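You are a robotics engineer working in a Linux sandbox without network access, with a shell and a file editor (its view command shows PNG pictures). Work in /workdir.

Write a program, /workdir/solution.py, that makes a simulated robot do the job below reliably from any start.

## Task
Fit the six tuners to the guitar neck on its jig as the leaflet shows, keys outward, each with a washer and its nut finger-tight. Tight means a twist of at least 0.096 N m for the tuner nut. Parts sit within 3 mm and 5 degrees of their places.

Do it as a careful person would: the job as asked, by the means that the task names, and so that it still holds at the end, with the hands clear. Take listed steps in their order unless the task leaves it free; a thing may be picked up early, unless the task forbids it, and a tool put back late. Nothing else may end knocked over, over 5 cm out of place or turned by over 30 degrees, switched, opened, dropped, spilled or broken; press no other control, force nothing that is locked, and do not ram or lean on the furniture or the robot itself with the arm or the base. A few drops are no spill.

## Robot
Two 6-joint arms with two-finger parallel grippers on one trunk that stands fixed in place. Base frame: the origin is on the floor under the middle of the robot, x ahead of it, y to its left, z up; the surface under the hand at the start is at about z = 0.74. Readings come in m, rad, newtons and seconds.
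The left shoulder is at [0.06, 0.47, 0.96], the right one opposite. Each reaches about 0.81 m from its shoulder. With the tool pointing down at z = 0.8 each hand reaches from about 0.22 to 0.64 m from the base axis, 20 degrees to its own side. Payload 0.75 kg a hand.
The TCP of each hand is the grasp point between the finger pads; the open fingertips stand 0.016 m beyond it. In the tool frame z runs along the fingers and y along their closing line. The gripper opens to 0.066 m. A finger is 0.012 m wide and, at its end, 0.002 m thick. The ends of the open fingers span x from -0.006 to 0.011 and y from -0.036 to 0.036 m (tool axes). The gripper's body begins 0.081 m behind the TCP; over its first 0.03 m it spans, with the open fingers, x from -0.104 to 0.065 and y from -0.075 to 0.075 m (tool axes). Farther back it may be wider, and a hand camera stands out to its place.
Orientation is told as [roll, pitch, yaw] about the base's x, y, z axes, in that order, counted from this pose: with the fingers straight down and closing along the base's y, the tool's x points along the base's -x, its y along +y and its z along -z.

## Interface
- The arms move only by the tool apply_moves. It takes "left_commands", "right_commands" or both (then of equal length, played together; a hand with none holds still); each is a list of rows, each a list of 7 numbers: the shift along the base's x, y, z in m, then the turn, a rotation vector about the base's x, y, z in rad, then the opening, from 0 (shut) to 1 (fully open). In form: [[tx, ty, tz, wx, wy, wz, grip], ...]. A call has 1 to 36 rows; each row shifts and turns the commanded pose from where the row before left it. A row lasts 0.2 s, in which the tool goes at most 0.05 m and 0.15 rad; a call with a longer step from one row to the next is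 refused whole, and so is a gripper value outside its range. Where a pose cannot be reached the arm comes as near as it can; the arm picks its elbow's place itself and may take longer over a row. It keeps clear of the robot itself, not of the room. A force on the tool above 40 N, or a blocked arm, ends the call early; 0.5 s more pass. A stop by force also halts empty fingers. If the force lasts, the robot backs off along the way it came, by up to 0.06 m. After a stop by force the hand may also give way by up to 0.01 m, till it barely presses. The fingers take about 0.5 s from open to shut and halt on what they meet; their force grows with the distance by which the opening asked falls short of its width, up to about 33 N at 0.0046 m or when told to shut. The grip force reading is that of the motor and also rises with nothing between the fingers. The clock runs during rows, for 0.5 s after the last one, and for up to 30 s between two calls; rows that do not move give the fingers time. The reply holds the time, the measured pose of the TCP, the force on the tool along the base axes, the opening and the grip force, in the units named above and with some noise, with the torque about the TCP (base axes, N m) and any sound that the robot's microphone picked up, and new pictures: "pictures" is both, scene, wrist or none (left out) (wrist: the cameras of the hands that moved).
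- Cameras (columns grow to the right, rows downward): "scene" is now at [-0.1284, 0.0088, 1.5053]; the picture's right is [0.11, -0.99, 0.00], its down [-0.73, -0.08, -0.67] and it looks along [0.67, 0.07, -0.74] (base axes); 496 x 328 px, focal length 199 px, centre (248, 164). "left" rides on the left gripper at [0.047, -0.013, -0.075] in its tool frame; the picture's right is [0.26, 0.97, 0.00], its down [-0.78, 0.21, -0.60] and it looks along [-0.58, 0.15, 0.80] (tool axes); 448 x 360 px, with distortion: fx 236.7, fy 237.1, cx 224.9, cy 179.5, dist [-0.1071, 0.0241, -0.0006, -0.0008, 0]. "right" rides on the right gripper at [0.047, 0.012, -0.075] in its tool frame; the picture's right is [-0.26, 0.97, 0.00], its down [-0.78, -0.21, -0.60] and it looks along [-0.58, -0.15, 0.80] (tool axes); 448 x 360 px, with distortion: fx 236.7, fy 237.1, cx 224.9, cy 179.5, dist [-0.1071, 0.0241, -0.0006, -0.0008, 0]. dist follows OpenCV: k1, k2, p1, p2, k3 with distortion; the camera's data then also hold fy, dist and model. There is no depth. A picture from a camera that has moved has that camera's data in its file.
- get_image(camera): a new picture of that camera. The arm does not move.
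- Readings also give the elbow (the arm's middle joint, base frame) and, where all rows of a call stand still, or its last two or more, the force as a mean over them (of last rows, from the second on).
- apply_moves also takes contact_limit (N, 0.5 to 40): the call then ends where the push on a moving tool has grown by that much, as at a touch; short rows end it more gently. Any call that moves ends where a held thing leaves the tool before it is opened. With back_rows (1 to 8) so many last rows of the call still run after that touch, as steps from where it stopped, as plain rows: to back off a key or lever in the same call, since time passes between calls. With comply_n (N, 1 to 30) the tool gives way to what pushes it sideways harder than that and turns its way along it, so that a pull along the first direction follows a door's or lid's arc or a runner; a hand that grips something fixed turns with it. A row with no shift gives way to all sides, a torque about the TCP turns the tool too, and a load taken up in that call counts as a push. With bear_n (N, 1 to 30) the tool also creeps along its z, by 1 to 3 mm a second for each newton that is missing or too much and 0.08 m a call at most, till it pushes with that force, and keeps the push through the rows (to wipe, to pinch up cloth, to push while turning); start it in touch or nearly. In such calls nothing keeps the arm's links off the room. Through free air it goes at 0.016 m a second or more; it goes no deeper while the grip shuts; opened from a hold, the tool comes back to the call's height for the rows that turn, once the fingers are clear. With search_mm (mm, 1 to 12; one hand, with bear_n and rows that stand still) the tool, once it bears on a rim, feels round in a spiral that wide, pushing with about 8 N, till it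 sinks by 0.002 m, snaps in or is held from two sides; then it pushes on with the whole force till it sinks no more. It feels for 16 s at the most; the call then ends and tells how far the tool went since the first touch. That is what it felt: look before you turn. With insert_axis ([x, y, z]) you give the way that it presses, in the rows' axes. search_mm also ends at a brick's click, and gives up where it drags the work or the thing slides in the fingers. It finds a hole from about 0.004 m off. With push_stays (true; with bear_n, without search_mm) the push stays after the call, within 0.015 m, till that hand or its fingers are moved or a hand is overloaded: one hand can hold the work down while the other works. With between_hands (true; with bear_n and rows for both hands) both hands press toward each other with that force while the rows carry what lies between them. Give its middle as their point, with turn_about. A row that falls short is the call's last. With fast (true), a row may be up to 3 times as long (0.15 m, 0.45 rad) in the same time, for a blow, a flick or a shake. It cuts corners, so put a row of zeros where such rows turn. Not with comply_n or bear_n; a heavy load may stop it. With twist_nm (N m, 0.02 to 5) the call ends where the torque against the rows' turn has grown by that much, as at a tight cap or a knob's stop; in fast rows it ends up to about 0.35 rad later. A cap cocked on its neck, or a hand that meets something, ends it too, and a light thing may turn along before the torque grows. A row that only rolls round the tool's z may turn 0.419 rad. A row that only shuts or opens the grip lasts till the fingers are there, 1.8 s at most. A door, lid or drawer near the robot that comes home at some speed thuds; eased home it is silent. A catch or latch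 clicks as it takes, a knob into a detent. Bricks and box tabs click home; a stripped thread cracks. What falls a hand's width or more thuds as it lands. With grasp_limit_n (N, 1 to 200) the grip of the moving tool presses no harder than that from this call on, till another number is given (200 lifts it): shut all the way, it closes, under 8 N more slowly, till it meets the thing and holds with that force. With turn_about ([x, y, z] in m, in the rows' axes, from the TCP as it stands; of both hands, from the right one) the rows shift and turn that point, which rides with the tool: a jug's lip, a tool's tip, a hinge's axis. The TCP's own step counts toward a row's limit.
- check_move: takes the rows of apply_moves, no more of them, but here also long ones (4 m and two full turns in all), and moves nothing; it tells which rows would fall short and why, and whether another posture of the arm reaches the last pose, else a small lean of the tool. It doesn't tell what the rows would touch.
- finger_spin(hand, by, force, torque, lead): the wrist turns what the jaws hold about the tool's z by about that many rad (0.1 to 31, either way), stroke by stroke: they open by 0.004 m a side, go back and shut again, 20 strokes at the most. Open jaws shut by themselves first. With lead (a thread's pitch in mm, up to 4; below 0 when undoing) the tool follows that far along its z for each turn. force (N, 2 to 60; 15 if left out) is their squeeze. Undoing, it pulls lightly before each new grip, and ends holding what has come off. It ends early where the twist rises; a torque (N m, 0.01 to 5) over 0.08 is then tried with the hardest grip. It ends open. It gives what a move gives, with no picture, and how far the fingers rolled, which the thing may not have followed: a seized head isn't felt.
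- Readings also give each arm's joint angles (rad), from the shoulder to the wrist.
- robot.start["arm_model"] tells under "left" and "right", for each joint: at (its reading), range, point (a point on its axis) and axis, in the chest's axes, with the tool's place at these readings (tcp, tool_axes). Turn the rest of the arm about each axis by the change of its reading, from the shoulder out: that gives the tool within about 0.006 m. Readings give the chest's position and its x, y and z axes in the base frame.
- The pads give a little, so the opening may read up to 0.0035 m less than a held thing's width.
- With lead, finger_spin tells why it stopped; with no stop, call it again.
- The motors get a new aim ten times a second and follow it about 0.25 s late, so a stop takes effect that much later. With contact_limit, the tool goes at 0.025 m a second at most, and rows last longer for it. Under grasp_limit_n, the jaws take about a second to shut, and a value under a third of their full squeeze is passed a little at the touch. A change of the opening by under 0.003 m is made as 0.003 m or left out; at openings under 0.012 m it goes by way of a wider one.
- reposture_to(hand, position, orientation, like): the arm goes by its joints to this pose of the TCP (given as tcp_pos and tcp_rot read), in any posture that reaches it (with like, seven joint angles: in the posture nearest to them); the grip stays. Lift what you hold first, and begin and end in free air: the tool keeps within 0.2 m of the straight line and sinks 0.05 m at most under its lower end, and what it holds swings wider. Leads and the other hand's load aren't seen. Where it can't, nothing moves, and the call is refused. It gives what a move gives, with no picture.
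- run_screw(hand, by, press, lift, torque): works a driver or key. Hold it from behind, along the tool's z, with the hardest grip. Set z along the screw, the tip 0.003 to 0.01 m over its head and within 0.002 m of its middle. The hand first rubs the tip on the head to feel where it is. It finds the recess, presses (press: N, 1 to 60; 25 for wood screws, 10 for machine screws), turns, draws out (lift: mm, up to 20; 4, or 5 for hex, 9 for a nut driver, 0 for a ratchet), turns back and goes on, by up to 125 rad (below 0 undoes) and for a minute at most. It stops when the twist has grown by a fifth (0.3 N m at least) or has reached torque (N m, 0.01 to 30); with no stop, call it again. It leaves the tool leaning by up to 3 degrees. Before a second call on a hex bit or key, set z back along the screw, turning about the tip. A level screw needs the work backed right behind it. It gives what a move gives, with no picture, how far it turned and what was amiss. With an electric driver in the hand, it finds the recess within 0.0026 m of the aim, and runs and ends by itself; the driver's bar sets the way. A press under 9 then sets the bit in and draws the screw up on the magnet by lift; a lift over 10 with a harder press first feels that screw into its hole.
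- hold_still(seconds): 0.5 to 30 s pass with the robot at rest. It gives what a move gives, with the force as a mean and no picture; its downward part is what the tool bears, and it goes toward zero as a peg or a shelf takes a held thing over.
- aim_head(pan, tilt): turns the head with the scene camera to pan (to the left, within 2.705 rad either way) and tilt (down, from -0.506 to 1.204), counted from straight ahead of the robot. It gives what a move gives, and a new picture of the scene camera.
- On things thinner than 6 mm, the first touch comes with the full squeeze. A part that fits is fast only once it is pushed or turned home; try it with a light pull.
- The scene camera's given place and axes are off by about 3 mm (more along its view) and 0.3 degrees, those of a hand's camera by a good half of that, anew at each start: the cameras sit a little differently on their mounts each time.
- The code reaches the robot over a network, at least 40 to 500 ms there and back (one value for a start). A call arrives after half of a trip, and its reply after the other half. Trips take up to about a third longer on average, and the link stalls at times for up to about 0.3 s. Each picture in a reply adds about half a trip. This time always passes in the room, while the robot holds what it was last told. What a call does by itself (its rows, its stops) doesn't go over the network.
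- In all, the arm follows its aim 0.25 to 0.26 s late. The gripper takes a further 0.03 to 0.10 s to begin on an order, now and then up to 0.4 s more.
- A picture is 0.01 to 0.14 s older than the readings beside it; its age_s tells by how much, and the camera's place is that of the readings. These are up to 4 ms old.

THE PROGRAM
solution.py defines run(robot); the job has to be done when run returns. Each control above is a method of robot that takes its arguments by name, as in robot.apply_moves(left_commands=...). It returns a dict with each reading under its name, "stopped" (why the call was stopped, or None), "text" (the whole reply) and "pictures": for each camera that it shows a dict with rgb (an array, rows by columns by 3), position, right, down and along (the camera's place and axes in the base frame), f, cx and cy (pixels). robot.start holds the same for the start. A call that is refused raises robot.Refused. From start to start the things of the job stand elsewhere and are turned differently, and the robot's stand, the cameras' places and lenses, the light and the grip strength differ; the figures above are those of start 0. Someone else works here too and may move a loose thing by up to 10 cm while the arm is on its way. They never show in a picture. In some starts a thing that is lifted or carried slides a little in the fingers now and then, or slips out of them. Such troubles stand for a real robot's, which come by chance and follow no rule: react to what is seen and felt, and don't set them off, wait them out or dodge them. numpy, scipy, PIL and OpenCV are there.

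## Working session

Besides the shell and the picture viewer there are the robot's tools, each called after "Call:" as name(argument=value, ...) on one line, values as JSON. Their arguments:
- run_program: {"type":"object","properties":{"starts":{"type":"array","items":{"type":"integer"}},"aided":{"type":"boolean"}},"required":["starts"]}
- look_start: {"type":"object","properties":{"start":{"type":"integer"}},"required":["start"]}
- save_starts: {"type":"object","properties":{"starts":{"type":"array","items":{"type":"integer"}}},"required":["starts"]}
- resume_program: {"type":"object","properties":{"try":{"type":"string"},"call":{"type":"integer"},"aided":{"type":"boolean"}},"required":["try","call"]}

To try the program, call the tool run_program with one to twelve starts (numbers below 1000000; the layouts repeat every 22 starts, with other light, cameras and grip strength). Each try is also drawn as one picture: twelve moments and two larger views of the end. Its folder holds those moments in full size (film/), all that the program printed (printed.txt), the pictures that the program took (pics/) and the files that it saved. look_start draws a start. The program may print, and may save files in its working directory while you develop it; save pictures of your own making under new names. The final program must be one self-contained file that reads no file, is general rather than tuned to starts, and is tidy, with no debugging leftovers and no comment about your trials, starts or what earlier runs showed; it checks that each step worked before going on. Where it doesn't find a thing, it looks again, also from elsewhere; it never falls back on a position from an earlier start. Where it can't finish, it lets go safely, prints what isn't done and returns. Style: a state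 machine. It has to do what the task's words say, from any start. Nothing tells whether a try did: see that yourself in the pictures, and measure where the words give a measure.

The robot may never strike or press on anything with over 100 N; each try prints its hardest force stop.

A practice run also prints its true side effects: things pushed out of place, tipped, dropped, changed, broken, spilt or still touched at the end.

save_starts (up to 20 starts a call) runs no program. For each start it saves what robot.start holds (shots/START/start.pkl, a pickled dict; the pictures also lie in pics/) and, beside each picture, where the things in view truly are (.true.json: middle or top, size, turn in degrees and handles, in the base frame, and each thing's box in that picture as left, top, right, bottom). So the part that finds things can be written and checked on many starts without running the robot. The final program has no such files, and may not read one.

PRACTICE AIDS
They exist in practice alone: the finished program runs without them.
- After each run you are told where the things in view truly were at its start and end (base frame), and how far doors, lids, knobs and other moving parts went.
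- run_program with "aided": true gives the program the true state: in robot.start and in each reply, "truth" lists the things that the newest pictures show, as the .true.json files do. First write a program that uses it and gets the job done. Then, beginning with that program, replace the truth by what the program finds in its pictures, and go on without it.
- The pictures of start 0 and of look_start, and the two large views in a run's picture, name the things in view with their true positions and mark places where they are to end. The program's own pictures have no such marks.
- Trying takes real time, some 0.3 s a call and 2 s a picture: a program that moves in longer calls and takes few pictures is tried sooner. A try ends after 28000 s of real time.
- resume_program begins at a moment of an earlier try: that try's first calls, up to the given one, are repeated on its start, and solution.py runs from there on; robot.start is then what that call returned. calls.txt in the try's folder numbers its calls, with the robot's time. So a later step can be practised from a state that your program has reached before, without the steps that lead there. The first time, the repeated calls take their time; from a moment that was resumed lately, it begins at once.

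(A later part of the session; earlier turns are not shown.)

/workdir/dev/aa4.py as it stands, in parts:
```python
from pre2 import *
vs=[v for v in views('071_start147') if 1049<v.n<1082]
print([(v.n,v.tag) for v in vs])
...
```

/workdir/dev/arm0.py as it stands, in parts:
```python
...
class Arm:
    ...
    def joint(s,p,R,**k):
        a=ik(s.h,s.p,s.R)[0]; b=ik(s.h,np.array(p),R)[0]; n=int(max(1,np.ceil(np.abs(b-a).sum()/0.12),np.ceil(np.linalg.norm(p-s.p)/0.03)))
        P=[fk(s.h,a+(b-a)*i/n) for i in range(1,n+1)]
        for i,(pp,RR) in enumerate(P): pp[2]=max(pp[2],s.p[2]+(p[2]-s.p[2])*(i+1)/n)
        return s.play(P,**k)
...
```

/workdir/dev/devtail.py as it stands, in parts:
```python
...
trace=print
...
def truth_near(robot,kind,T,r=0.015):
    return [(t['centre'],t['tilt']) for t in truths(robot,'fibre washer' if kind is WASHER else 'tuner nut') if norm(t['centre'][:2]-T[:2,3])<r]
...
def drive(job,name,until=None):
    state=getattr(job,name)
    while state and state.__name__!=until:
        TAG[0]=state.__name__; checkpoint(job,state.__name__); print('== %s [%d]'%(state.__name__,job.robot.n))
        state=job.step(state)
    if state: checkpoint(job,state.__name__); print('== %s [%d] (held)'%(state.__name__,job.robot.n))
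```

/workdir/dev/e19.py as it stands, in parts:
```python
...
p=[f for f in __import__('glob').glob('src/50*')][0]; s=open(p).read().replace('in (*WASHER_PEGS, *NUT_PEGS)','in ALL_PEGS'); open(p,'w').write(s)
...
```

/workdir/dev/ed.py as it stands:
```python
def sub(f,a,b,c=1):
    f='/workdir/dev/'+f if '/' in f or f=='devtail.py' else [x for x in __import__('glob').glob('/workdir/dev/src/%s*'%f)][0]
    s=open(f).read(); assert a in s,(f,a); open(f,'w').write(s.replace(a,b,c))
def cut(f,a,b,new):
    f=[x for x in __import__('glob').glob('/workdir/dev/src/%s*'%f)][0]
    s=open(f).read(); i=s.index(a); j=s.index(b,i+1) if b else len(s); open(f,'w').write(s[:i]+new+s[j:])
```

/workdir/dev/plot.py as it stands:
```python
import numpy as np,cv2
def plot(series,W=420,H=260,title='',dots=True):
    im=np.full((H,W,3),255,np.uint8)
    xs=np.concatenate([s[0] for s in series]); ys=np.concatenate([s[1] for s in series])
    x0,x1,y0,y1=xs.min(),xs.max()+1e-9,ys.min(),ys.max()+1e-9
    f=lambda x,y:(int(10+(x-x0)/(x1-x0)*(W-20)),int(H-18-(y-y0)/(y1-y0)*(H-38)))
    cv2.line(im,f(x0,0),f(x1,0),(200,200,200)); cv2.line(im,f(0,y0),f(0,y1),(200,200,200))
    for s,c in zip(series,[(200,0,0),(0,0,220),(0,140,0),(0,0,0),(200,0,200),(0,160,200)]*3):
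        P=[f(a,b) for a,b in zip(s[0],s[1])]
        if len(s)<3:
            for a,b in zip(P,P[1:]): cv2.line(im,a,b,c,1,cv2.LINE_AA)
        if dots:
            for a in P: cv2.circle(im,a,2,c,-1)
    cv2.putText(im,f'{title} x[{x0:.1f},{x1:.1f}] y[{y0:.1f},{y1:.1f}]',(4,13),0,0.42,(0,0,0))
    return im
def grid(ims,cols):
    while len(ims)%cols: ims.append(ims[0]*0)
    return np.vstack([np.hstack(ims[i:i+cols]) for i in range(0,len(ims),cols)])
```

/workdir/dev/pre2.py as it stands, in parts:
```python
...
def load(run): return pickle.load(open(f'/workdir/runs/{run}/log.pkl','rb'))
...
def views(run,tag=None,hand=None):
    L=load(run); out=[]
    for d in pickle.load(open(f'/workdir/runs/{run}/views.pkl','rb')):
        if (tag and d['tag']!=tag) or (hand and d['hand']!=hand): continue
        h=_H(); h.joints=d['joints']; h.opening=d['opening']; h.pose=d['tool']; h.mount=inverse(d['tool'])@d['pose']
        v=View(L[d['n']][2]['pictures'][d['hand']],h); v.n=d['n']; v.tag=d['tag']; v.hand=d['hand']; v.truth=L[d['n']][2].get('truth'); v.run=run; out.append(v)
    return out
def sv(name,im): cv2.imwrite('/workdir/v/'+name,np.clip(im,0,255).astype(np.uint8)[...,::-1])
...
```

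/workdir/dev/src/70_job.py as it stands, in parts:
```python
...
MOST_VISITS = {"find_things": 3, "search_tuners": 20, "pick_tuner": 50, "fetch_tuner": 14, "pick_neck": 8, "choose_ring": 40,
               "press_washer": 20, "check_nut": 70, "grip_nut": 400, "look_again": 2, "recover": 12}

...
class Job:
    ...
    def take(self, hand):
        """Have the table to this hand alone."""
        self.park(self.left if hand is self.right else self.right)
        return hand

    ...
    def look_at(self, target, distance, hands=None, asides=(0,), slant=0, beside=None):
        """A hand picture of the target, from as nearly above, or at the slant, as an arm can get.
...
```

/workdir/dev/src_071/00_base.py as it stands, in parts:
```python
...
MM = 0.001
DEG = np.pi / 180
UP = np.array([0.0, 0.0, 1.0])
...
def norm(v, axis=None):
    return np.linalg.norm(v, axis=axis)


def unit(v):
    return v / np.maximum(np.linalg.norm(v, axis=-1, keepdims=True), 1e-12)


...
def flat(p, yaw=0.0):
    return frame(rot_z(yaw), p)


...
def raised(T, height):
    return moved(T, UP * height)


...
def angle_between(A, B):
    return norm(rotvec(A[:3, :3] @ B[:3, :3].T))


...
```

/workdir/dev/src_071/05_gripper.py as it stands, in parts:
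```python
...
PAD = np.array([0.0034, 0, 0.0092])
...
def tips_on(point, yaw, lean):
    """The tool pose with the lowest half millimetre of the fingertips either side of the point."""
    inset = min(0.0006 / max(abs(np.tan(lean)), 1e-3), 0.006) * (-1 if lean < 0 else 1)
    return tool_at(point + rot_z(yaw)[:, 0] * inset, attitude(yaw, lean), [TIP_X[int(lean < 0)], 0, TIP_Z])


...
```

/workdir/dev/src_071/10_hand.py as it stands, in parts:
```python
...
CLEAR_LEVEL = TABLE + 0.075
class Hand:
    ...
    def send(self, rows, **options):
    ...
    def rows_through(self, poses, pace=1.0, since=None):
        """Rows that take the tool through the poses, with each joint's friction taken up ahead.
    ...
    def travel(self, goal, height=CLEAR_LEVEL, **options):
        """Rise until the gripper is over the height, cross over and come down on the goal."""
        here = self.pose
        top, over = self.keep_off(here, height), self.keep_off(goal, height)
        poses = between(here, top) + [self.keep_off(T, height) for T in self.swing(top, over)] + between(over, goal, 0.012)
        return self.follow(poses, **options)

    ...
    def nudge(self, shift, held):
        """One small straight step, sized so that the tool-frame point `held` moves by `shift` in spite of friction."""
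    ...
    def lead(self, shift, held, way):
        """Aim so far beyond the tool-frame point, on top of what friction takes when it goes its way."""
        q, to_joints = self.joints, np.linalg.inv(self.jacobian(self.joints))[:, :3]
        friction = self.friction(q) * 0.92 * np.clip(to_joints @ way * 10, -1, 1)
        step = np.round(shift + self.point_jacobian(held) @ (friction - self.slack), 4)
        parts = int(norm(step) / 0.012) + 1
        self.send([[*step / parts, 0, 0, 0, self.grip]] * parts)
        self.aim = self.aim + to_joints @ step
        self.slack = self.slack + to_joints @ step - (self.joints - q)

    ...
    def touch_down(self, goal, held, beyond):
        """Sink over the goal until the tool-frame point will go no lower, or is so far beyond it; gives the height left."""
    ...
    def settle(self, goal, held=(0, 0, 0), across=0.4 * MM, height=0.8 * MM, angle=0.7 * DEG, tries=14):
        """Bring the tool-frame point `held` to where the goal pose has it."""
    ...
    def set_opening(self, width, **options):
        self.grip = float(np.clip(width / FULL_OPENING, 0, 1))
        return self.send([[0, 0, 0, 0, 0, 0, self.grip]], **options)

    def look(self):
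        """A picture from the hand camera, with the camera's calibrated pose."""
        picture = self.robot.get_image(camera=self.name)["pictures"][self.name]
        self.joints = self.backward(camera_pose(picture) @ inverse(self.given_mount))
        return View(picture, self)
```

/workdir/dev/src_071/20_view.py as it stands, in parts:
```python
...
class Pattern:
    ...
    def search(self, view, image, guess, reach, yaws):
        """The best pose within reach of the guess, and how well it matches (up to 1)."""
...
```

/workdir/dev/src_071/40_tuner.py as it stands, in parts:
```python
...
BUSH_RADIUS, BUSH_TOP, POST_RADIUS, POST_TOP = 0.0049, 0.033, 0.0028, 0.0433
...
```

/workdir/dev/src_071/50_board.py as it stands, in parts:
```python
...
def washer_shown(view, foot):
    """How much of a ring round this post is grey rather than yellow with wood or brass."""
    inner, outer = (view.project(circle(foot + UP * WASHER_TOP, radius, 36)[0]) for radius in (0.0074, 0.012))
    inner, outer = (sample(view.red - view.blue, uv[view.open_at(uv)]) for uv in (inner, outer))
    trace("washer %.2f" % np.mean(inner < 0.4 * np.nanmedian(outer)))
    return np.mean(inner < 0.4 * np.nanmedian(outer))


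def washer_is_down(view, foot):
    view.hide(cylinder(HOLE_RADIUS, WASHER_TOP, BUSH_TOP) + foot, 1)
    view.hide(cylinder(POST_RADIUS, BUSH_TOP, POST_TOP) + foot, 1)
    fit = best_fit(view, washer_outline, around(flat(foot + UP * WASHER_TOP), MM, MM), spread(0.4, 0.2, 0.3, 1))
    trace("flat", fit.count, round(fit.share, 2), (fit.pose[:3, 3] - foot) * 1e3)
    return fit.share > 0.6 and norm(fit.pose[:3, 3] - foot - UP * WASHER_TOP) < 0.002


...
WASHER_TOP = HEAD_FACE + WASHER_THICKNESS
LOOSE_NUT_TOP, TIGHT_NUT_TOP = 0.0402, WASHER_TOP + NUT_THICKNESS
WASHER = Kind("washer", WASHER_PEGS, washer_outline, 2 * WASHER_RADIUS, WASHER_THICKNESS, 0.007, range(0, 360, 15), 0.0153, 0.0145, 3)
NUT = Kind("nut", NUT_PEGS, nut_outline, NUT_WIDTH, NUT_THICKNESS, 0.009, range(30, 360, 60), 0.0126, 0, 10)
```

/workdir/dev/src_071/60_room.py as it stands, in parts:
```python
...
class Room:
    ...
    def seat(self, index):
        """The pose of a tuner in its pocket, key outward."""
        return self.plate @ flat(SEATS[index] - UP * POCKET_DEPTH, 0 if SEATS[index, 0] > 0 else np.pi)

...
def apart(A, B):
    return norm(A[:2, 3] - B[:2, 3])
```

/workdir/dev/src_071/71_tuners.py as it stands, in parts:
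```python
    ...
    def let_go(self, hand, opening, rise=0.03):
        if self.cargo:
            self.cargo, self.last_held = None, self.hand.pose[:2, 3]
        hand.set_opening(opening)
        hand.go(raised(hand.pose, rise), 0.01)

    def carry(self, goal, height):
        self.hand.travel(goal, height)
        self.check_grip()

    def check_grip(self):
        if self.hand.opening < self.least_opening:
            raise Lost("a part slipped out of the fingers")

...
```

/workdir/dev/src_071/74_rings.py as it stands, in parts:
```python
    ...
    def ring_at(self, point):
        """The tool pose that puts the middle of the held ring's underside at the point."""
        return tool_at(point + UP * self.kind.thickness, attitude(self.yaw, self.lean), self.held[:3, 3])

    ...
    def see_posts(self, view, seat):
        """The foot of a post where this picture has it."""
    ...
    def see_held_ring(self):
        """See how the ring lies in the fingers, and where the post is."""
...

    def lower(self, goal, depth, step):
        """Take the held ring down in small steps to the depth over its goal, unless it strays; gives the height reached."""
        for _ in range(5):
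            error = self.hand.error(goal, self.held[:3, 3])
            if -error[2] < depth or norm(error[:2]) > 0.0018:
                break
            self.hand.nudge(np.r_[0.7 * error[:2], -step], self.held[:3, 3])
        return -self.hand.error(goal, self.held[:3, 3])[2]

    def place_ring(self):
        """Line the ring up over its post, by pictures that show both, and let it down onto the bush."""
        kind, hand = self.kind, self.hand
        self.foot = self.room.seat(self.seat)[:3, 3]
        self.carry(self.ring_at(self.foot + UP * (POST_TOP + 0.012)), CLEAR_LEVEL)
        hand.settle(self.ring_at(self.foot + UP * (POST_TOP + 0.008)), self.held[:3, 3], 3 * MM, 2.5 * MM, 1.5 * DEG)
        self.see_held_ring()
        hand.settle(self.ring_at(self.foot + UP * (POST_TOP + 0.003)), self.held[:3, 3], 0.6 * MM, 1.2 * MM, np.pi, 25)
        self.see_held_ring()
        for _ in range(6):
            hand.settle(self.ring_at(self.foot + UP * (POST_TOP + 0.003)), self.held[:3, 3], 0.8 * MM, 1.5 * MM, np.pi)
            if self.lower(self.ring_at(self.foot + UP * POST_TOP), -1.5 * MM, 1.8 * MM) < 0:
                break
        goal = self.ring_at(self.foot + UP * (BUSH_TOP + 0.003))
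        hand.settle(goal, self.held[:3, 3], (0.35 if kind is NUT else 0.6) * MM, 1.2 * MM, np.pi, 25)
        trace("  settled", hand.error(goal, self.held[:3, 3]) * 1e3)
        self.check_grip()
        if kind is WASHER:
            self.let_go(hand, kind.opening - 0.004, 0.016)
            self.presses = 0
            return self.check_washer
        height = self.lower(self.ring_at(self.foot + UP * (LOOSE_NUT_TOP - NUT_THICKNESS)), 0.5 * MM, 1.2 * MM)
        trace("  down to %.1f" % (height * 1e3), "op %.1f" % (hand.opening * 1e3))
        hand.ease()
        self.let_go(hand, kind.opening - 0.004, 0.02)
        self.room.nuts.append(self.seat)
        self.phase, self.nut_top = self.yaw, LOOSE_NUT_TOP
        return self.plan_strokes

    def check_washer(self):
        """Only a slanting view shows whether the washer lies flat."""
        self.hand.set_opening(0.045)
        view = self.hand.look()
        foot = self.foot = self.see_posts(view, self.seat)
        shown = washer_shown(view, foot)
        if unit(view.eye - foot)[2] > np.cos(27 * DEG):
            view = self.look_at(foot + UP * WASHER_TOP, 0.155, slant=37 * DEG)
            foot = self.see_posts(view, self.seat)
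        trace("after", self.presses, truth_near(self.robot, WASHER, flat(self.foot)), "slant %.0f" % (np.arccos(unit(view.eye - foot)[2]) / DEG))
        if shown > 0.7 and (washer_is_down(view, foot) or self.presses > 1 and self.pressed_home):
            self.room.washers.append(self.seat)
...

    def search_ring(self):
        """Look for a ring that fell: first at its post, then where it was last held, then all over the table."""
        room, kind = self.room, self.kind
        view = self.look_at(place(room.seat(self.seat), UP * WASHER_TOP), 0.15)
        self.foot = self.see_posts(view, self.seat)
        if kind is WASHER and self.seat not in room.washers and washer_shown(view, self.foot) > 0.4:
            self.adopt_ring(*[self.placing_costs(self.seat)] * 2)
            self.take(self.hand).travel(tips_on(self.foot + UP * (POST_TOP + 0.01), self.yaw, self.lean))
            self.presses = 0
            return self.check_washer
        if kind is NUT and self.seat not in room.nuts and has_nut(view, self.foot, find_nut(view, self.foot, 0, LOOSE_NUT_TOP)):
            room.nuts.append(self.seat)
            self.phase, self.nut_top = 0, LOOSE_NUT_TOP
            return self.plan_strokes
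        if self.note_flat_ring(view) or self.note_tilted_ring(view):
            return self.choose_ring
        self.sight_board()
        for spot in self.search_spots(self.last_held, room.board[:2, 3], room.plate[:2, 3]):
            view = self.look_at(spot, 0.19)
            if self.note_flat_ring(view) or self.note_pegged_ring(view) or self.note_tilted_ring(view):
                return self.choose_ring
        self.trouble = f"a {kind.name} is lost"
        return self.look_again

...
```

```bash
cd /workdir/dev; cat > aa8.py <<'E'
from pre2 import *
import re
for f in sorted(glob.glob('/workdir/runs/0[5-7]*/out.txt')):
    run=f.split('/')[-2]
    if int(run[:3])<50: continue
    T=open(f).read().split('\n'); L=None
    marks=[(int(m[2]),m[1]) for l in T for m in [re.match(r'== (\w+) \[(\d+)\]',l)] if m]
    for i,l in enumerate(T):
        m=re.match(r'after (\d) (\[.*\])',l)
        if not m: continue
        t=eval(m[2]); nx=next((x for x in T[i:] if x.startswith('==')),'')
        if t and t[0][1]>10 and 'press' not in nx and nx:
            L=L or load(run); n=int(re.search(r'\[(\d+)\]',nx)[1]); p=np.array(t[0][0]); last=n; flat_at=None; nut_at=None; nz=[]
            for j in range(n,len(L)):
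                for u in L[j][2].get('truth') or []:
                    if norm(np.array(u['centre'][:2])-p[:2])<0.006:
                        if u['name']=='fibre washer':
                            if u['tilt']>10: last=j
                            elif flat_at is None and j>last: flat_at=j
                        if u['name']=='tuner nut' and u['centre'][2]<0.795:
                            nut_at=nut_at or j; nz.append(u['centre'][2])
            st=lambda k: [s for a,s in marks if a<k][-1] if k else None
            print(run,n,t[0][1],'last cocked',last,st(last),'flat',flat_at,st(flat_at),'nut',nut_at,nz[-1:] ,len(L))
E
python3 aa8.py; diff src_067/74_rings.py src/74_rings.py | head -60; grep -n "ease()" src/*.py src_067/*.py; diff src_067/10_hand.py src/10_hand.py
```

```text
067_start110 607 30 last cocked 663 choose_ring flat 707 check_nut nut 1964 [0.783] 2267
067_start110 662 28 last cocked 739 grip_nut flat 740 turn_nut nut 1298 [0.783] 2267
067_start111 575 33 last cocked 701 place_ring flat 702 place_ring nut 1266 [0.783] 2434
067_start112 926 30 last cocked 1300 place_ring flat 1301 place_ring nut 2075 [0.783] 2323
067_start112 1137 33 last cocked 1300 place_ring flat 1301 place_ring nut None [] 2323
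067_start113 512 30 last cocked 693 place_ring flat 694 place_ring nut 1199 [0.783] 2023
067_start126 628 29 last cocked 729 place_ring flat 730 place_ring nut 1258 [0.783] 2293
067_start21 588 28 last cocked 876 grip_nut flat 877 turn_nut nut 1149 [0.783] 2074
067_start21 684 29 last cocked 696 press_washer flat 697 press_washer nut 1485 [0.783] 2074
071_start140 564 28 last cocked 593 place_ring flat 594 place_ring nut None [] 912
071_start140 597 28 last cocked 911 finish flat None None nut None [] 912
071_start142 726 30 last cocked 963 grip_nut flat 964 turn_nut nut 1077 [0.783] 1787
071_start142 768 28 last cocked 901 place_ring flat 902 place_ring nut 1393 [0.783] 1787
071_start151 537 28 last cocked 576 place_ring flat 577 place_ring nut 1396 [0.783] 1529
126c126,129
<         fit = Fit(view, posts_outline, self.room.plate, spread(1, 0.4, 0.1, 0.3), (4, 3, 2, 1.5, 1.5))
---
>         def outline(view, T):
>             return posts_outline(view, T) + [washer_rim(view, T, SEATS[k] - UP * POCKET_DEPTH) for k in self.room.washers]
> 
>         fit = Fit(view, outline, self.room.plate, spread(1.3, 0.4, 0.1, 0.3), (5, 4, 3, 2, 1.5, 1.5))
172a176
>         hand.ease()
178a183
>         """Only a slanting view shows whether the washer lies flat."""
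181,184c186,192
<         self.foot = self.see_posts(view, self.seat)
<         trace("after", self.presses, truth_near(self.robot, WASHER, flat(self.foot)))
<         shown = washer_shown(view, self.foot)
<         if shown > 0.7 and (washer_is_down(view, self.foot) or self.presses > 1 and self.pressed_home):
---
>         foot = self.foot = self.see_posts(view, self.seat)
>         shown = washer_shown(view, foot)
>         if unit(view.eye - foot)[2] > np.cos(27 * DEG):
>             view = self.look_at(foot + UP * WASHER_TOP, 0.155, slant=37 * DEG)
>             foot = self.see_posts(view, self.seat)
>         trace("after", self.presses, truth_near(self.robot, WASHER, flat(self.foot)), "slant %.0f" % (np.arccos(unit(view.eye - foot)[2]) / DEG))
>         if shown > 0.7 and (washer_is_down(view, foot) or self.presses > 1 and self.pressed_home):
191c199,201
<         hand, goal = self.hand, tips_on(self.foot + UP * WASHER_TOP, self.yaw, self.lean)
---
>         hand, goal = self.take(self.hand), tips_on(self.foot + UP * WASHER_TOP, self.yaw, self.lean)
>         if angle_between(hand.pose, goal) > 8 * DEG or apart(hand.pose, goal) > 0.01:
>             hand.travel(raised(goal, 0.022))
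214c224
<         if self.note_tilted_ring(view):
---
>         if self.note_flat_ring(view) or self.note_tilted_ring(view):
226c236
<         if ring is None or sum(apart(T, ring.pose) < 0.006 for T in self.failed_strays) > 2:
---
>         if ring is None or self.failures_at(ring.pose) > 2:
src/71_tuners.py:149:        hand.ease()
src/74_rings.py:116:        hand.ease()
src/74_rings.py:176:        hand.ease()
src_067/71_tuners.py:145:        hand.ease()
src_067/74_rings.py:116:        hand.ease()
15c15
<     applied. `slack` is how far each joint's aim is ahead of the joint.
---
>     applied. `slack` is how far each joint's aim is ahead of the joint while it is free to move.
26a27
>         self.aim = self.joints
96c97
<                 self.slack = np.zeros(6)
---
>                 self.slack, self.aim = np.zeros(6), self.joints
123c124,126
<         return self.send(self.rows_through(poses, pace, since), **options)
---
>         reply = self.send(self.rows_through(poses, pace, since), **options)
>         self.aim = self.joints + self.slack
>         return reply
174c177
<     def nudge(self, shift, held=(0, 0, 0), **options):
---
>     def nudge(self, shift, held):
188,191c191,193
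<         reply = self.send([[*step, 0, 0, 0, self.grip]], **options)
<         if not reply["stopped"]:
<             self.slack = np.clip(lead - 0.65 * expected - 0.35 * (self.joints - q), -limit, limit)
<         return reply
---
>         self.send([[*step, 0, 0, 0, self.grip]])
>         self.aim = self.aim + to_joints @ step
>         self.slack = np.clip(lead - 0.65 * expected - 0.35 * (self.joints - q), -limit, limit)
199a202
>         self.aim = self.aim + to_joints @ step
219c222,223
<         """Stop pushing."""
---
>         """Stop pushing, so that the arm won't spring away when it lets go."""
>         self.slack = self.aim - self.joints
```

```bash
cd /workdir/dev; cat b.sh; cat x7.py; cat main.py; cat devtail.py; grep -n "def let_go" -A12 src/*.py | cut -d- -f3- ; grep -n "def check_grip" -A8 src/*.py| cut -d- -f3-; grep -n "def tips_at" -A16 src/05*.py
```

```text
#!/bin/bash
# ./b.sh [-r run call]... files...
cd /workdir/dev; R="import base64"
while [ "$1" = "-r" ]; do R="$R
"$(python3 -c "
import base64;print('RESUMES.append((%d,base64.b64decode(%r)))'%($3,base64.b64encode(open('/workdir/runs/$2/ck/$3.pkl','rb').read()).decode()))"); shift 3; done
(cat src/*.py devtail.py; echo "$R"; cat "$@") > ../solution.py; python3 -m py_compile ../solution.py
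@dev
def run(job,name):
    state=getattr(job,name); n0=len(job.room.washers); c0=job.robot.n
    while state and (len(job.room.washers)<n0+1 or any(r.peg is None for r in job.room.rings) or sum(r.kind is WASHER for r in job.room.rings)+len(job.room.washers)<6) and job.robot.n<c0+260:
        TAG[0]=state.__name__; checkpoint(job,state.__name__); print('== %s [%d]'%(state.__name__,job.robot.n))
        state=job.step(state)
@dev
def run(job,name):
    drive(job,name)


# ---- development only
import pickle, time, sys, os, traceback
np.set_printoptions(suppress=True, linewidth=200, precision=2, legacy='1.25')
CAP=[3300,60]
class Logged:
    def __init__(s, robot, base=0):
        s.r = robot; s.start = robot.start; s.Refused = robot.Refused; s.log = [('start', {}, robot.start)]; s.last=robot.start; s.base=base; s.stops=0
    @property
    def n(s): return s.base+len(s.log)-1
    def __getattr__(s, n):
        if n.startswith('__'): raise AttributeError(n)
        def f(**k):
            if len(s.log)>CAP[0] or s.stops>CAP[1]: raise KeyboardInterrupt('cap')
            o = getattr(s.r, n)(**k); s.log.append((n, k, o))
            if 'time' in o: s.last=o
            if o.get('stopped') and 'torque' not in o['stopped']: s.stops+=1
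            if o.get('stopped'): print('   [%d] %s stopped: %s' % (s.n, n, o['stopped'][:130]))
            extra=[l[:170] for l in o.get('text','').split('\n') if any(w in l for w in ('sound','heard','click','thud','crack','left the','out of reach'))]
            if extra: print('   [%d]' % s.n, extra)
            return o
        return f
    def save(s, n='log.pkl'): pickle.dump(s.log, open(n, 'wb'))
VIEWS=[]
trace=print
_look=Hand.look
def look(self):
    v=_look(self); v.n=len(self.robot.log)-1
    VIEWS.append(dict(n=v.n,hand=self.name,pose=v.pose,tool=v.tool,joints=v.joints,opening=v.opening,tag=TAG[0])); return v
Hand.look=look
TAG=[None]
class _P(pickle.Pickler):
    def persistent_id(s,o):
        if isinstance(o,Logged): return 'robot'
class _U(pickle.Unpickler):
    def persistent_load(s,i): return s.robot
    def find_class(s,m,n):
        return globals()[n] if n in globals() and isinstance(globals()[n],type) and globals()[n].__module__==Job.__module__ else super().find_class(m,n)
def plain(o):
    if isinstance(o,Logged): return ('@robot',)
    if isinstance(o,Counter): return ('@counter',dict(o))
    if isinstance(o,Hand): return ('@hand',o.name)
    if isinstance(o,Kind): return ('@ring',o.name)
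    if type(o) in (list,tuple): return type(o)(plain(x) for x in o)
    if type(o) is dict: return {k:plain(x) for k,x in o.items()}
    if type(o).__module__==Job.__module__: return ('@obj',type(o).__name__,plain(vars(o)))
    return o
def unplain(o,job):
    if type(o) is tuple and o and isinstance(o[0],str):
        if o[0]=='@robot': return job.robot
        if o[0]=='@counter': return Counter(o[1])
        if o[0]=='@ring': return WASHER if o[1]=='washer' else NUT
        if o[0]=='@hand': return job.H[o[1]]
        if o[0]=='@obj': x=globals()[o[1]].__new__(globals()[o[1]]); vars(x).update(unplain(o[2],job)); return x
    if type(o) in (list,tuple): return type(o)(unplain(x,job) for x in o)
    if type(o) is dict: return {k:unplain(x,job) for k,x in o.items()}
    return o
def checkpoint(job,name):
    os.makedirs('ck',exist_ok=True)
    hands={h.name:plain({k:v for k,v in vars(h).items() if k!='reply'}) for h in job.hands}
    pickle.dump((name,hands,plain({k:v for k,v in vars(job).items() if k not in ('H','trouble')})),open('ck/%d.pkl'%job.robot.n,'wb'))
def restore(robot,blob):
    name,hands,state=pickle.loads(blob); job=Job.__new__(Job); job.robot=robot; job.H={h:Hand.__new__(Hand) for h in hands}
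    for h in hands: vars(job.H[h]).update(unplain(hands[h],job))
    for h in job.H.values(): vars(h).setdefault('aim',h.joints+h.slack)
    job.trouble=None; vars(job).update(unplain(state,job)); room=job.room
    vars(room).setdefault('tuners_checked',True); vars(room).setdefault('leaflet_shape',LEAFLET_SHAPES[0]); vars(job).setdefault('stroke_opening',0.03); vars(job).setdefault('failed_strays',[])
    if not hasattr(room,'rings'):
        room.rings=[Ring(k,k.pegs[i]) for k in (WASHER,NUT) for i in room.full_pegs[k.name]]; room.set_board(room.board)
    if isinstance(getattr(job,'ring',None),Ring):
        job.ring=next((r for r in room.rings if r.pose is not None and np.allclose(r.pose,job.ring.pose)),job.ring)
    for r in room.rings+[getattr(job,'ring',room)]: vars(r).setdefault('tilted',False)
    return job,name
RESUMES=[]
STOP_AT=None
def truths(robot,name):
    for e in robot.log[::-1]:
        if e[2].get('truth'): return [t for t in e[2]['truth'] if t['name']==name]
    return []
def truth_near(robot,kind,T,r=0.015):
    return [(t['centre'],t['tilt']) for t in truths(robot,'fibre washer' if kind is WASHER else 'tuner nut') if norm(t['centre'][:2]-T[:2,3])<r]
def dev(f):
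    def run(robot):
        def off(r):
            hs=pickle.loads(r[1])[1]
            return sum(abs(hs[h]['joints'][k]-robot.start[h+'_joint angles'][j]) for h in hs for k,j in ((1,1),(2,3)))
        RESUME=min(RESUMES,key=off) if len(RESUMES)>1 else RESUMES[0] if RESUMES else None
        robot=Logged(robot,RESUME[0] if RESUME else 0)
        out=sys.stdout; sys.stdout=open('out.txt','w',buffering=1)
        try:
            if RESUME: job,name=restore(robot,RESUME[1])
            else: job,name=Job(robot),'find_things'
            f(job,name)
        except BaseException:
            traceback.print_exc(file=sys.stdout)
        finally: robot.save(); pickle.dump(VIEWS,open('views.pkl','wb'))
    return run
def drive(job,name,until=None):
    state=getattr(job,name)
    while state and state.__name__!=until:
        TAG[0]=state.__name__; checkpoint(job,state.__name__); print('== %s [%d]'%(state.__name__,job.robot.n))
        state=job.step(state)
    if state: checkpoint(job,state.__name__); print('== %s [%d] (held)'%(state.__name__,job.robot.n))
src/71_tuners.py:129:    def let_go(self, hand, opening, rise=0.03):
        if self.cargo:
            self.cargo, self.last_held = None, self.hand.pose[:2, 3]
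        hand.set_opening(opening)
        hand.go(raised(hand.pose, rise), 0.01)

    def carry(self, goal, height):
        self.hand.travel(goal, height)
        self.check_grip()

    def check_grip(self):
        if self.hand.opening < self.least_opening:
            raise Lost("a part slipped out of the fingers")
src/71_tuners.py:139:    def check_grip(self):
        if self.hand.opening < self.least_opening:
            raise Lost("a part slipped out of the fingers")

    def set_tuner_down(self):
        hand = self.hand
        goal = self.spot @ inverse(self.held)
        self.carry(raised(goal, 0.016), CLEAR_LEVEL + 0.02)
        hand.settle(raised(goal, 0.013), self.held[:3, 3], across=3 * MM, height=3 * MM, angle=2 * DEG)
11:def tips_at(point, yaw, lean):
12-    """The tool pose with the pads either side of the upright through the point, and the fingers' lowest corner level with it."""
13-    return tool_at(point + UP * 0.006 * (np.cos(lean) + abs(np.sin(lean))), attitude(yaw, lean), PAD)
14-
15-
16-def tips_on(point, yaw, lean):
17-    """The tool pose with the lowest half millimetre of the fingertips either side of the point."""
18-    inset = min(0.0006 / max(abs(np.tan(lean)), 1e-3), 0.006) * (-1 if lean < 0 else 1)
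19-    return tool_at(point + rot_z(yaw)[:, 0] * inset, attitude(yaw, lean), [TIP_X[int(lean < 0)], 0, TIP_Z])
20-
21-
22-def finger_hull(side, opening):
23-    half = opening / 2
24-    corners = []
25-    for back, low, high, thick in ((0, 0, 0, 0.003), (0.02, -0.0072, 0.0035, 0.0115), (0.045, -0.0165, 0.011, 0.024),
26-                                   (0.066, -0.0245, 0.019, 0.045)):
27-        corners += [[x, side * (half + y), TIP_Z - back]
```

```bash
cd /workdir/dev; cat > aa9.py <<'E'
import re,glob,numpy as np
R=[]
for f in sorted(glob.glob('/workdir/runs/07*/out.txt')):
    T=open(f).read().split('\n')
    for i,l in enumerate(T):
        m=re.match(r'after (\d) (\[.*\])',l)
        if m and T[i+1].startswith('flat'):
            t=eval(m[2]); a=T[i+1].replace('[',' ').replace(']',' ').split()
            R.append((t[0][1] if t else -1,float(a[2]),round(float(np.hypot(float(a[3]),float(a[4]))),1),int(a[1])))
print('cocked',[r[1:] for r in R if r[0]>10]); F=np.array([r[1:] for r in R if 0<=r[0]<=10]); print(len(F),np.percentile(F,[0,5,10,25,50,75,90,95,100],axis=0).T)
E
python3 aa9.py
```

```text
cocked [(0.43, 0.1, 12), (0.79, 1.4, 23), (0.69, 1.5, 20), (0.34, 1.5, 10), (0.66, 1.5, 19), (0.86, 1.5, 24), (0.83, 1.8, 25)]
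58 [[ 0.66    0.7085  0.76    0.83    0.9     0.97    1.      1.      1.    ]
 [ 0.2     0.3     0.4     0.5     0.7     1.      1.3     1.315   1.5   ]
 [19.     20.85   22.     24.     26.     28.     29.     29.     29.    ]]
```

```bash
cd /workdir/dev; cp src_067/10_hand.py /tmp/h067.py; cat > p.py <<'E'
from ed import *
# back to the plain slack bookkeeping
sub('10',"`slack` is how far each joint's aim is ahead of the joint while it is free to move.","`slack` is how far each joint's aim is ahead of the joint.")
sub('10',"        self.aim = self.joints\n","")
sub('10',"self.slack, self.aim = np.zeros(6), self.joints","self.slack = np.zeros(6)")
sub('10',"""        reply = self.send(self.rows_through(poses, pace, since), **options)
        self.aim = self.joints + self.slack
        return reply
""","""        return self.send(self.rows_through(poses, pace, since), **options)
""")
sub('10',"""        self.aim = self.aim + to_joints @ step
        self.slack = np.clip""","""        self.slack = np.clip""")
sub('10',"""        self.aim = self.aim + to_joints @ step
        self.slack = self.slack +""","""        self.slack = self.slack +""")
sub('10',"        self.slack = self.aim - self.joints\n","")
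cut('74','    def lower(self, goal, depth, step):','    def place_ring(self):','''    def lower(self, goal, depth, step):
        """Take the held ring down in small steps to the depth over its goal, unless it strays; gives the height reached."""
        for _ in range(5):
            error = self.hand.error(goal, self.held[:3, 3])
            if -error[2] < depth or norm(error[:2]) > 0.0018:
                break
            self.hand.nudge(np.r_[0.7 * error[:2], -step], self.held[:3, 3])
        return -self.hand.error(goal, self.held[:3, 3])[2]

''')
cut('74','    def place_ring(self):','    def search_ring(self):','''    def place_ring(self):
        """Line the ring up over its post, by pictures that show both."""
        hand = self.hand
        self.foot = self.room.seat(self.seat)[:3, 3]
        self.carry(self.ring_at(self.foot + UP * (POST_TOP + 0.012)), CLEAR_LEVEL)
        hand.settle(self.ring_at(self.foot + UP * (POST_TOP + 0.008)), self.held[:3, 3], 3 * MM, 2.5 * MM, 1.5 * DEG)
        self.see_held_ring()
        hand.settle(self.ring_at(self.foot + UP * (POST_TOP + 0.003)), self.held[:3, 3], 0.6 * MM, 1.2 * MM, np.pi, 25)
        self.see_held_ring()
        return self.thread_ring

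    def thread_ring(self):
        """Let the ring down round its post to just over the bush, and let go once it is there."""
        kind, hand = self.kind, self.hand
        for _ in range(6):
            hand.settle(self.ring_at(self.foot + UP * (POST_TOP + 0.003)), self.held[:3, 3], 0.8 * MM, 1.5 * MM, np.pi)
            if self.lower(self.ring_at(self.foot + UP * POST_TOP), -1.5 * MM, 1.8 * MM) < 0:
                break
        goal = self.ring_at(self.foot + UP * (BUSH_TOP + 0.003))
        hand.settle(goal, self.held[:3, 3], (0.35 if kind is NUT else 0.6) * MM, 1.2 * MM, np.pi, 25)
        trace("  settled", hand.error(goal, self.held[:3, 3]) * 1e3)
        if kind is NUT:
            self.lower(goal, -1.5 * MM, 1.2 * MM)
        self.check_grip()
        error = hand.error(goal, self.held[:3, 3])
        trace("  down to", error * 1e3, "op %.1f" % (hand.opening * 1e3))
        if norm(error[:2]) > 0.003 or error[2] < -0.004:
            return self.thread_ring
        self.let_go(hand, kind.opening - 0.004, 0.016 if kind is WASHER else 0.02)
        if kind is WASHER:
            self.remedies = 0
            return self.check_washer
        self.room.nuts.append(self.seat)
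        self.phase, self.nut_top = self.yaw, LOOSE_NUT_TOP
        return self.plan_strokes

    def check_washer(self):
        """Only a slanting view shows whether the washer lies flat."""
        self.hand.set_opening(0.045)
        view = self.hand.look()
        foot = self.foot = self.see_posts(view, self.seat)
        shown = washer_shown(view, foot)
        if unit(view.eye - foot)[2] > np.cos(27 * DEG):
            view = self.look_at(foot + UP * WASHER_TOP, 0.155, slant=37 * DEG)
            foot = self.see_posts(view, self.seat)
        trace("after", self.remedies, truth_near(self.robot, WASHER, flat(self.foot)), "slant %.0f" % (np.arccos(unit(view.eye - foot)[2]) / DEG))
        is_down = washer_is_down(view, foot, (2 if self.remedies else 1.25) * MM) or self.remedies > 3 and self.pressed_home
        if shown > 0.7 and is_down:
            self.room.washers.append(self.seat)
            return self.next_step
        if shown < 0.4 or self.remedies > 5:
            return self.search_ring
        self.remedies += 1
        return self.jog_post if self.remedies < 3 else self.press_washer

    def come_over_post(self, height, opening):
        """Bring the narrowed fingertips to just over the post; gives the pose that has them at the height."""
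        hand, above = self.take(self.hand), tips_on(self.foot + UP * POST_TOP, self.yaw, self.lean)
        if angle_between(hand.pose, above) > 8 * DEG or apart(hand.pose, above) > 0.01:
            hand.travel(raised(above, 0.008))
        hand.settle(raised(above, 0.003), PAD, 2 * MM, 2.5 * MM, np.pi)
        hand.set_opening(opening)
        return raised(above, height - POST_TOP)

    def jog_post(self):
        """A washer may catch askew on the shoulder of the bush; a light pinch of the post shakes it down."""
        hand, goal = self.hand, self.come_over_post(POST_TOP - 0.004, 0.014)
        hand.settle(goal, PAD, 1.5 * MM, MM, np.pi)
        with suppress(Lost):
            hand.set_opening(0, grasp_limit_n=8)
        trace("  pinch", hand.error(goal, PAD) * 1e3, "op %.1f" % (hand.opening * 1e3), truth_near(self.robot, WASHER, flat(self.foot), 0.1))
        self.let_go(hand, 0.014, 0.012)
        return self.check_washer

    def press_washer(self):
        """The fingertips push the washer down on either side of the bush, lightly at first."""
        hand, goal = self.hand, self.come_over_post(WASHER_TOP, 0.0125)
        hand.settle(raised(goal, 0.010), PAD, 0.6 * MM, 1.5 * MM, np.pi)
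        self.lower_tips(goal)
        self.pressed_home = hand.touch_down(goal, PAD, -0.002 if self.remedies == 3 else 0) < 0.002
        hand.lead(UP * 0.02, PAD, UP)
        return self.check_washer

''')
sub('74',"        self.lower_tips(goal)\n","")
sub('74',"            self.presses = 0\n","            self.remedies = 0\n")
sub('50',"def washer_is_down(view, foot):","def washer_is_down(view, foot, tolerance):")
sub('50',"UP * WASHER_TOP) < 0.002","UP * WASHER_TOP) < tolerance")
sub('70','''"press_washer": 20, "check_nut": 70,''','''"thread_ring": 50, "check_washer": 50, "check_nut": 110,''')
E
python3 p.py; diff /tmp/h067.py src/10_hand.py; cat > x9.py <<'E'
@dev
def run(job,name):
    job.remedies=1
    drive(job,'jog_post','next_step')
E
./b.sh -r 071_start140 721 x9.py; grep -n "cocked\|after 0" ../runs/071_start1{42,51}/out.txt | cut -c1-120
```

```text
174c174
<     def nudge(self, shift, held=(0, 0, 0), **options):
---
>     def nudge(self, shift, held):
188,191c188,189
<         reply = self.send([[*step, 0, 0, 0, self.grip]], **options)
<         if not reply["stopped"]:
<             self.slack = np.clip(lead - 0.65 * expected - 0.35 * (self.joints - q), -limit, limit)
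<         return reply
---
>         self.send([[*step, 0, 0, 0, self.grip]])
>         self.slack = np.clip(lead - 0.65 * expected - 0.35 * (self.joints - q), -limit, limit)
219c217
<         """Stop pushing."""
---
>         """Stop pushing, so that the arm won't spring away when it lets go."""
../runs/071_start142/out.txt:283:after 0 [([0.369, 0.078, 0.779], 0)] slant 33
../runs/071_start142/out.txt:303:after 0 [([0.369, 0.116, 0.779], 0)] slant 33
../runs/071_start142/out.txt:323:after 0 [([0.418, 0.079, 0.783], 30)] slant 32
../runs/071_start142/out.txt:343:after 0 [([0.418, 0.116, 0.783], 28)] slant 32
../runs/071_start142/out.txt:362:after 0 [([0.368, 0.154, 0.779], 0)] slant 40
../runs/071_start142/out.txt:390:after 0 [([0.418, 0.154, 0.779], 0)] slant 43
../runs/071_start151/out.txt:176:after 0 [([0.417, -0.022, 0.779], 0)] slant 33
../runs/071_start151/out.txt:196:after 0 [([0.418, 0.016, 0.779], 0)] slant 32
../runs/071_start151/out.txt:216:after 0 [([0.468, -0.022, 0.779], 0)] slant 33
../runs/071_start151/out.txt:236:after 0 [([0.418, 0.054, 0.779], 0)] slant 33
../runs/071_start151/out.txt:255:after 0 [([0.468, 0.017, 0.779], 0)] slant 31
../runs/071_start151/out.txt:275:after 0 [([0.468, 0.055, 0.783], 28)] slant 33
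```

Call:
resume_program(try="071_start140", call=721, aided=true)

```text
start 140: the program ran to its end; ended at 1343 s after 57 calls; force stops 0; side effects: none; picture: runs/072_start140/film.png
truly, at the start (base frame, m): guitar neck middle [0.299, 0.324, 0.754], turned -96.0 degrees; tuner middle [0.348, -0.123, 0.762], turned 106.0 degrees; fibre washer middle [0.465, -0.078, 0.761], turned -103.0 degrees; tuner middle [0.584, -0.285, 0.762], turned 88.0 degrees; fibre washer middle [0.498, -0.086, 0.761], turned -103.0 degrees; tuner middle [0.695, -0.068, 0.762], turned 129.0 degrees; fibre washer middle [0.531, -0.093, 0.761], turned -103.0 degrees; tuner middle [0.695, -0.192, 0.762], turned -46.0 degrees; fibre washer middle [0.457, -0.111, 0.761], turned -103.0 degrees; tuner middle [0.498, -0.271, 0.762], turned 42.0 degrees; fibre washer middle [0.49, -0.119, 0.761], turned -103.0 degrees; tuner middle [0.572, -0.009, 0.762], turned 30.0 degrees; fibre washer middle [0.523, -0.127, 0.761], turned -103.0 degrees; tuner nut middle [0.449, -0.144, 0.763], turned -103.0 degrees; tuner nut middle [0.482, -0.152, 0.763], turned -103.0 degrees; tuner nut middle [0.515, -0.16, 0.763], turned -103.0 degrees
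truly, at the end (base frame, m): guitar neck middle [0.443, 0.297, 0.778], turned -90.0 degrees; tuner middle [0.404, 0.104, 0.774], turned -90.0 degrees; fibre washer middle [0.464, -0.08, 0.761], turned -103.0 degrees; tuner middle [0.483, 0.104, 0.774], turned 90.0 degrees; fibre washer middle [0.469, 0.066, 0.779], turned -3.0 degrees; tuner middle [0.404, 0.028, 0.774], turned -90.0 degrees; fibre washer middle [0.469, 0.028, 0.779], turned -85.0 degrees; tuner middle [0.483, 0.028, 0.774], turned 90.0 degrees; fibre washer middle [0.419, 0.028, 0.779], turned -100.0 degrees; tuner middle [0.404, 0.066, 0.774], turned -90.0 degrees; fibre washer middle [0.489, -0.121, 0.761], turned -103.0 degrees; tuner middle [0.483, 0.066, 0.774], turned 90.0 degrees; fibre washer middle [0.418, 0.066, 0.779], turned -97.0 degrees; tuner nut middle [0.449, -0.146, 0.763], turned -103.0 degrees; tuner nut middle [0.481, -0.154, 0.763], turned -103.0 degrees; tuner nut middle [0.515, -0.162, 0.763], turned -103.0 degrees
```

```bash
cd /workdir/dev; cat ../runs/072*/out.txt | cut -c1-260
```

```text
== jog_post [721]
  pinch [2.56 1.43 1.79] op 4.9 [([0.469, 0.066, 0.783], 29), ([0.469, 0.028, 0.779], 0), ([0.419, 0.028, 0.779], 0), ([0.418, 0.066, 0.779], 0)]
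== check_washer [732]
  posts 142 0.55 [ 0.65 -0.01 -0.17]
washer 1.00
  posts 143 0.52 [0.12 0.31 0.03]
after 1 [([0.469, 0.066, 0.783], 29)] slant 33
flat 10 0.36 [ 0.39 -0.97 27.65]
== jog_post [737]
  pinch [ 0.89 -1.64 -1.52] op 4.9 [([0.469, 0.066, 0.783], 29), ([0.469, 0.028, 0.779], 0), ([0.419, 0.028, 0.779], 0), ([0.418, 0.066, 0.779], 0)]
== check_washer [750]
  posts 148 0.58 [ 0.67 -0.19  0.13]
washer 1.00
  posts 149 0.55 [ 0.15  0.37 -0.19]
after 2 [([0.469, 0.066, 0.783], 28)] slant 32
flat 13 0.42 [ 0.94 -1.08 27.6 ]
== press_washer [755]
    down 3 [-0.67 -0.04 -0.44] 0
== check_washer [773]
  posts 132 0.52 [1.06 0.15 0.17]
washer 1.00
  posts 153 0.56 [ 0.47  0.58 -0.24]
after 3 [([0.469, 0.066, 0.779], 0)] slant 33
flat 21 0.72 [ 1.16 -0.26 27.63]
== next_step [778] (held)
```

```bash
cd /workdir/dev; cat > p.py <<'E'
from ed import *
sub('74',"self.remedies > 3 and self.pressed_home","self.remedies > 2 and self.pressed_home")
sub('74',"self.remedies > 5:","self.remedies > 4:")
sub('74',"self.jog_post if self.remedies < 3 else","self.jog_post if self.remedies == 1 else")
sub('74',"-0.002 if self.remedies == 3 else 0","-0.002 if self.remedies == 2 else 0")
E
python3 p.py; cat > ab1.py <<'E'
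from pre2 import *
vs=[v for v in views('071_start147') if v.n in (1052,1054,1057,1069)]
vs+=[v for v in views('071_start133') if v.tag=='choose_ring'][7:8]+[v for v in views('071_start136') if v.tag=='check_nut'][20:21]+[v for v in views('071_start150') if v.tag=='check_nut'][20:21]+[v for v in views('071_start146') if v.tag=='check_nut'][20:21]
def g(a,lo,hi): return np.repeat(np.clip((a-lo)/(hi-lo)*255,0,255)[...,None],3,2)
rows=[np.hstack([v.rgb for v in vs[k:k+4]]) for k in (0,4)]
r2=[np.hstack([g(np.log(v.green+10)-np.log(v.blue+10),0,1.2) for v in vs[k:k+4]]) for k in (0,4)]
sv('a.png',np.vstack([rows[0],r2[0],rows[1],r2[1]]))
E
python3 ab1.py; grep -n "SLIP" -B4 -A4 ../runs/071_start133/out.txt | sed -n 1,60p | cut -c1-170; grep "^strokes" ../runs/071_start133/out.txt
```

```text
463-top 34.01 yaw 453 0 7 [0.41 0.15 0.7 ] op 14.3 h 2.50 2.00
464-== turn_nut [1046]
465-   [1047] apply_moves stopped: stopped in row 4 (right hand): the held thing left the tool; the commanded pose is now the measured one
466-   [1047] ['stopped in row 4 (right hand): the held thing left the tool; the commanded pose is now the measured one']
467:     turned 30 [-1.49 -3.75 -4.53] op 4.4 -0.08 [(0.783, -169.0)] RESISTED   SLIP
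468-== leave_nut [1047]
469-== check_nut [1050]
470-  posts 184 0.54 [ 0.64  0.94 -0.1 ]
471-nut 57 0.86 [-0.42 -0.14 34.26] -21 expected 33.9 [([0.468, -0.034, 0.783], 0)]
--
473-top 33.93 yaw 462 0 6 [ 0.6  -1.09  0.56] op 13.7 h 2.63 2.14
474-== turn_nut [1058]
475-   [1059] apply_moves stopped: stopped in row 4 (right hand): the held thing left the tool; the commanded pose is now the measured one
476-   [1059] ['stopped in row 4 (right hand): the held thing left the tool; the commanded pose is now the measured one']
477:     turned 28 [-0.52 -7.38 -5.98] op 0.0 -0.11 [(0.783, -169.0)] RESISTED   SLIP
478-== leave_nut [1059]
479-== check_nut [1062]
480-  posts 188 0.55 [0.82 0.66 0.15]
481-nut 57 0.86 [-0.39 -0.04 34.18] 26 expected 33.9 [([0.468, -0.034, 0.783], 0)]
--
483-top 33.90 yaw 460 0 6 [ 0.42 -1.22 -0.68] op 13.7 h 3.17 3.38
484-== turn_nut [1070]
485-   [1071] apply_moves stopped: stopped in row 4 (right hand): the held thing left the tool; the commanded pose is now the measured one
486-   [1071] ['stopped in row 4 (right hand): the held thing left the tool; the commanded pose is now the measured one']
487:     turned 30 [-0.26 -6.46 -7.22] op 0.0 -0.08 [(0.783, -169.0)] RESISTED   SLIP
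488-== leave_nut [1071]
489-== check_nut [1074]
490-  posts 176 0.51 [ 0.73  1.03 -0.06]
491-nut 54 0.82 [-0.3  -0.07 34.09] 29 expected 33.8 [([0.468, -0.034, 0.783], 0)]
--
493-top 33.90 yaw 460 0 7 [0.06 0.54 0.08] op 13.7 h 2.82 2.62
494-== turn_nut [1083]
495-   [1084] apply_moves stopped: stopped in row 4 (right hand): the held thing left the tool; the commanded pose is now the measured one
496-   [1084] ['stopped in row 4 (right hand): the held thing left the tool; the commanded pose is now the measured one']
497:     turned 30 [-1.64 -6.46 -5.1 ] op 0.0 -0.13 [(0.783, -169.0)] RESISTED   SLIP
498-== leave_nut [1084]
499-== check_nut [1087]
500-  posts 191 0.57 [0.74 0.7  0.1 ]
501-nut 56 0.85 [-0.62 -0.47 34.6 ] -27 expected 33.8 [([0.468, -0.034, 0.783], 0)]
--
503-top 33.90 yaw 462 0 3 [ 0.53 -0.48 -0.35] op 13.7 h 2.75 3.05
504-== turn_nut [1092]
505-   [1093] apply_moves stopped: stopped in row 4 (right hand): the held thing left the tool; the commanded pose is now the measured one
506-   [1093] ['stopped in row 4 (right hand): the held thing left the tool; the commanded pose is now the measured one']
507:     turned 29 [-1.17 -3.34 -3.6 ] op 4.4 0.04 [(0.783, -169.0)] RESISTED   SLIP
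508-== leave_nut [1093]
509-== check_nut [1096]
510-  posts 180 0.55 [ 0.55  0.79 -0.05]
511-nut 51 0.77 [-0.24  0.   34.16] 26 expected 33.8 [([0.468, -0.034, 0.783], 0)]
--
513-top 33.90 yaw 460 0 3 [ 0.53 -0.38 -0.69] op 13.7 h 3.29 3.39
514-== turn_nut [1101]
515-   [1102] apply_moves stopped: stopped in row 4 (right hand): the held thing left the tool; the commanded pose is now the measured one
516-   [1102] ['stopped in row 4 (right hand): the held thing left the tool; the commanded pose is now the measured one']
517:     turned 30 [-1.47 -2.99 -3.79] op 4.6 0.02 [(0.783, -169.0)] RESISTED   SLIP
518-== leave_nut [1102]
519-== check_nut [1105]
520-  posts 186 0.55 [ 0.95  0.82 -0.03]
521-nut 56 0.85 [-0.37 -0.08 34.14] 28 expected 33.8 [([0.468, -0.034, 0.783], 0)]
--
strokes right lean 0.0 from 250.00000000000003 span 309.99999999999994 cost 0.44 0.03
strokes right lean -22.0 from 340.0 span 129.99999999999997 cost 0.85 0.03
strokes right lean -22.0 from 335.0 span 129.99999999999997 cost 0.98 0.03
strokes right lean -22.0 from 10.0 span 70.0 cost 1.37 0.03
strokes left lean -28.0 from 245.00000000000003 span 129.99999999999997 cost 1.03 0.03
strokes left lean -28.0 from 280.0 span 70.0 cost 1.43 0.03Traceback (most recent call last):
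  File "/workdir/dev/ab1.py", line 7, in <module>
    sv('a.png',np.vstack([rows[0],r2[0],rows[1],r2[1]]))
               ~~~~~~~~~^^^^^^^^^^^^^^^^^^^^^^^^^^^^^^^
    return _nx.concatenate(arrs, 0, dtype=dtype, casting=casting)
           ~~~~~~~~~~~~~~~^^^^^^^^^^^^^^^^^^^^^^^^^^^^^^^^^^^^^^^
ValueError: all the input array dimensions except for the concatenation axis must match exactly, but along dimension 1, the array at index 0 has size 1792 and the array at index 2 has size 448
```

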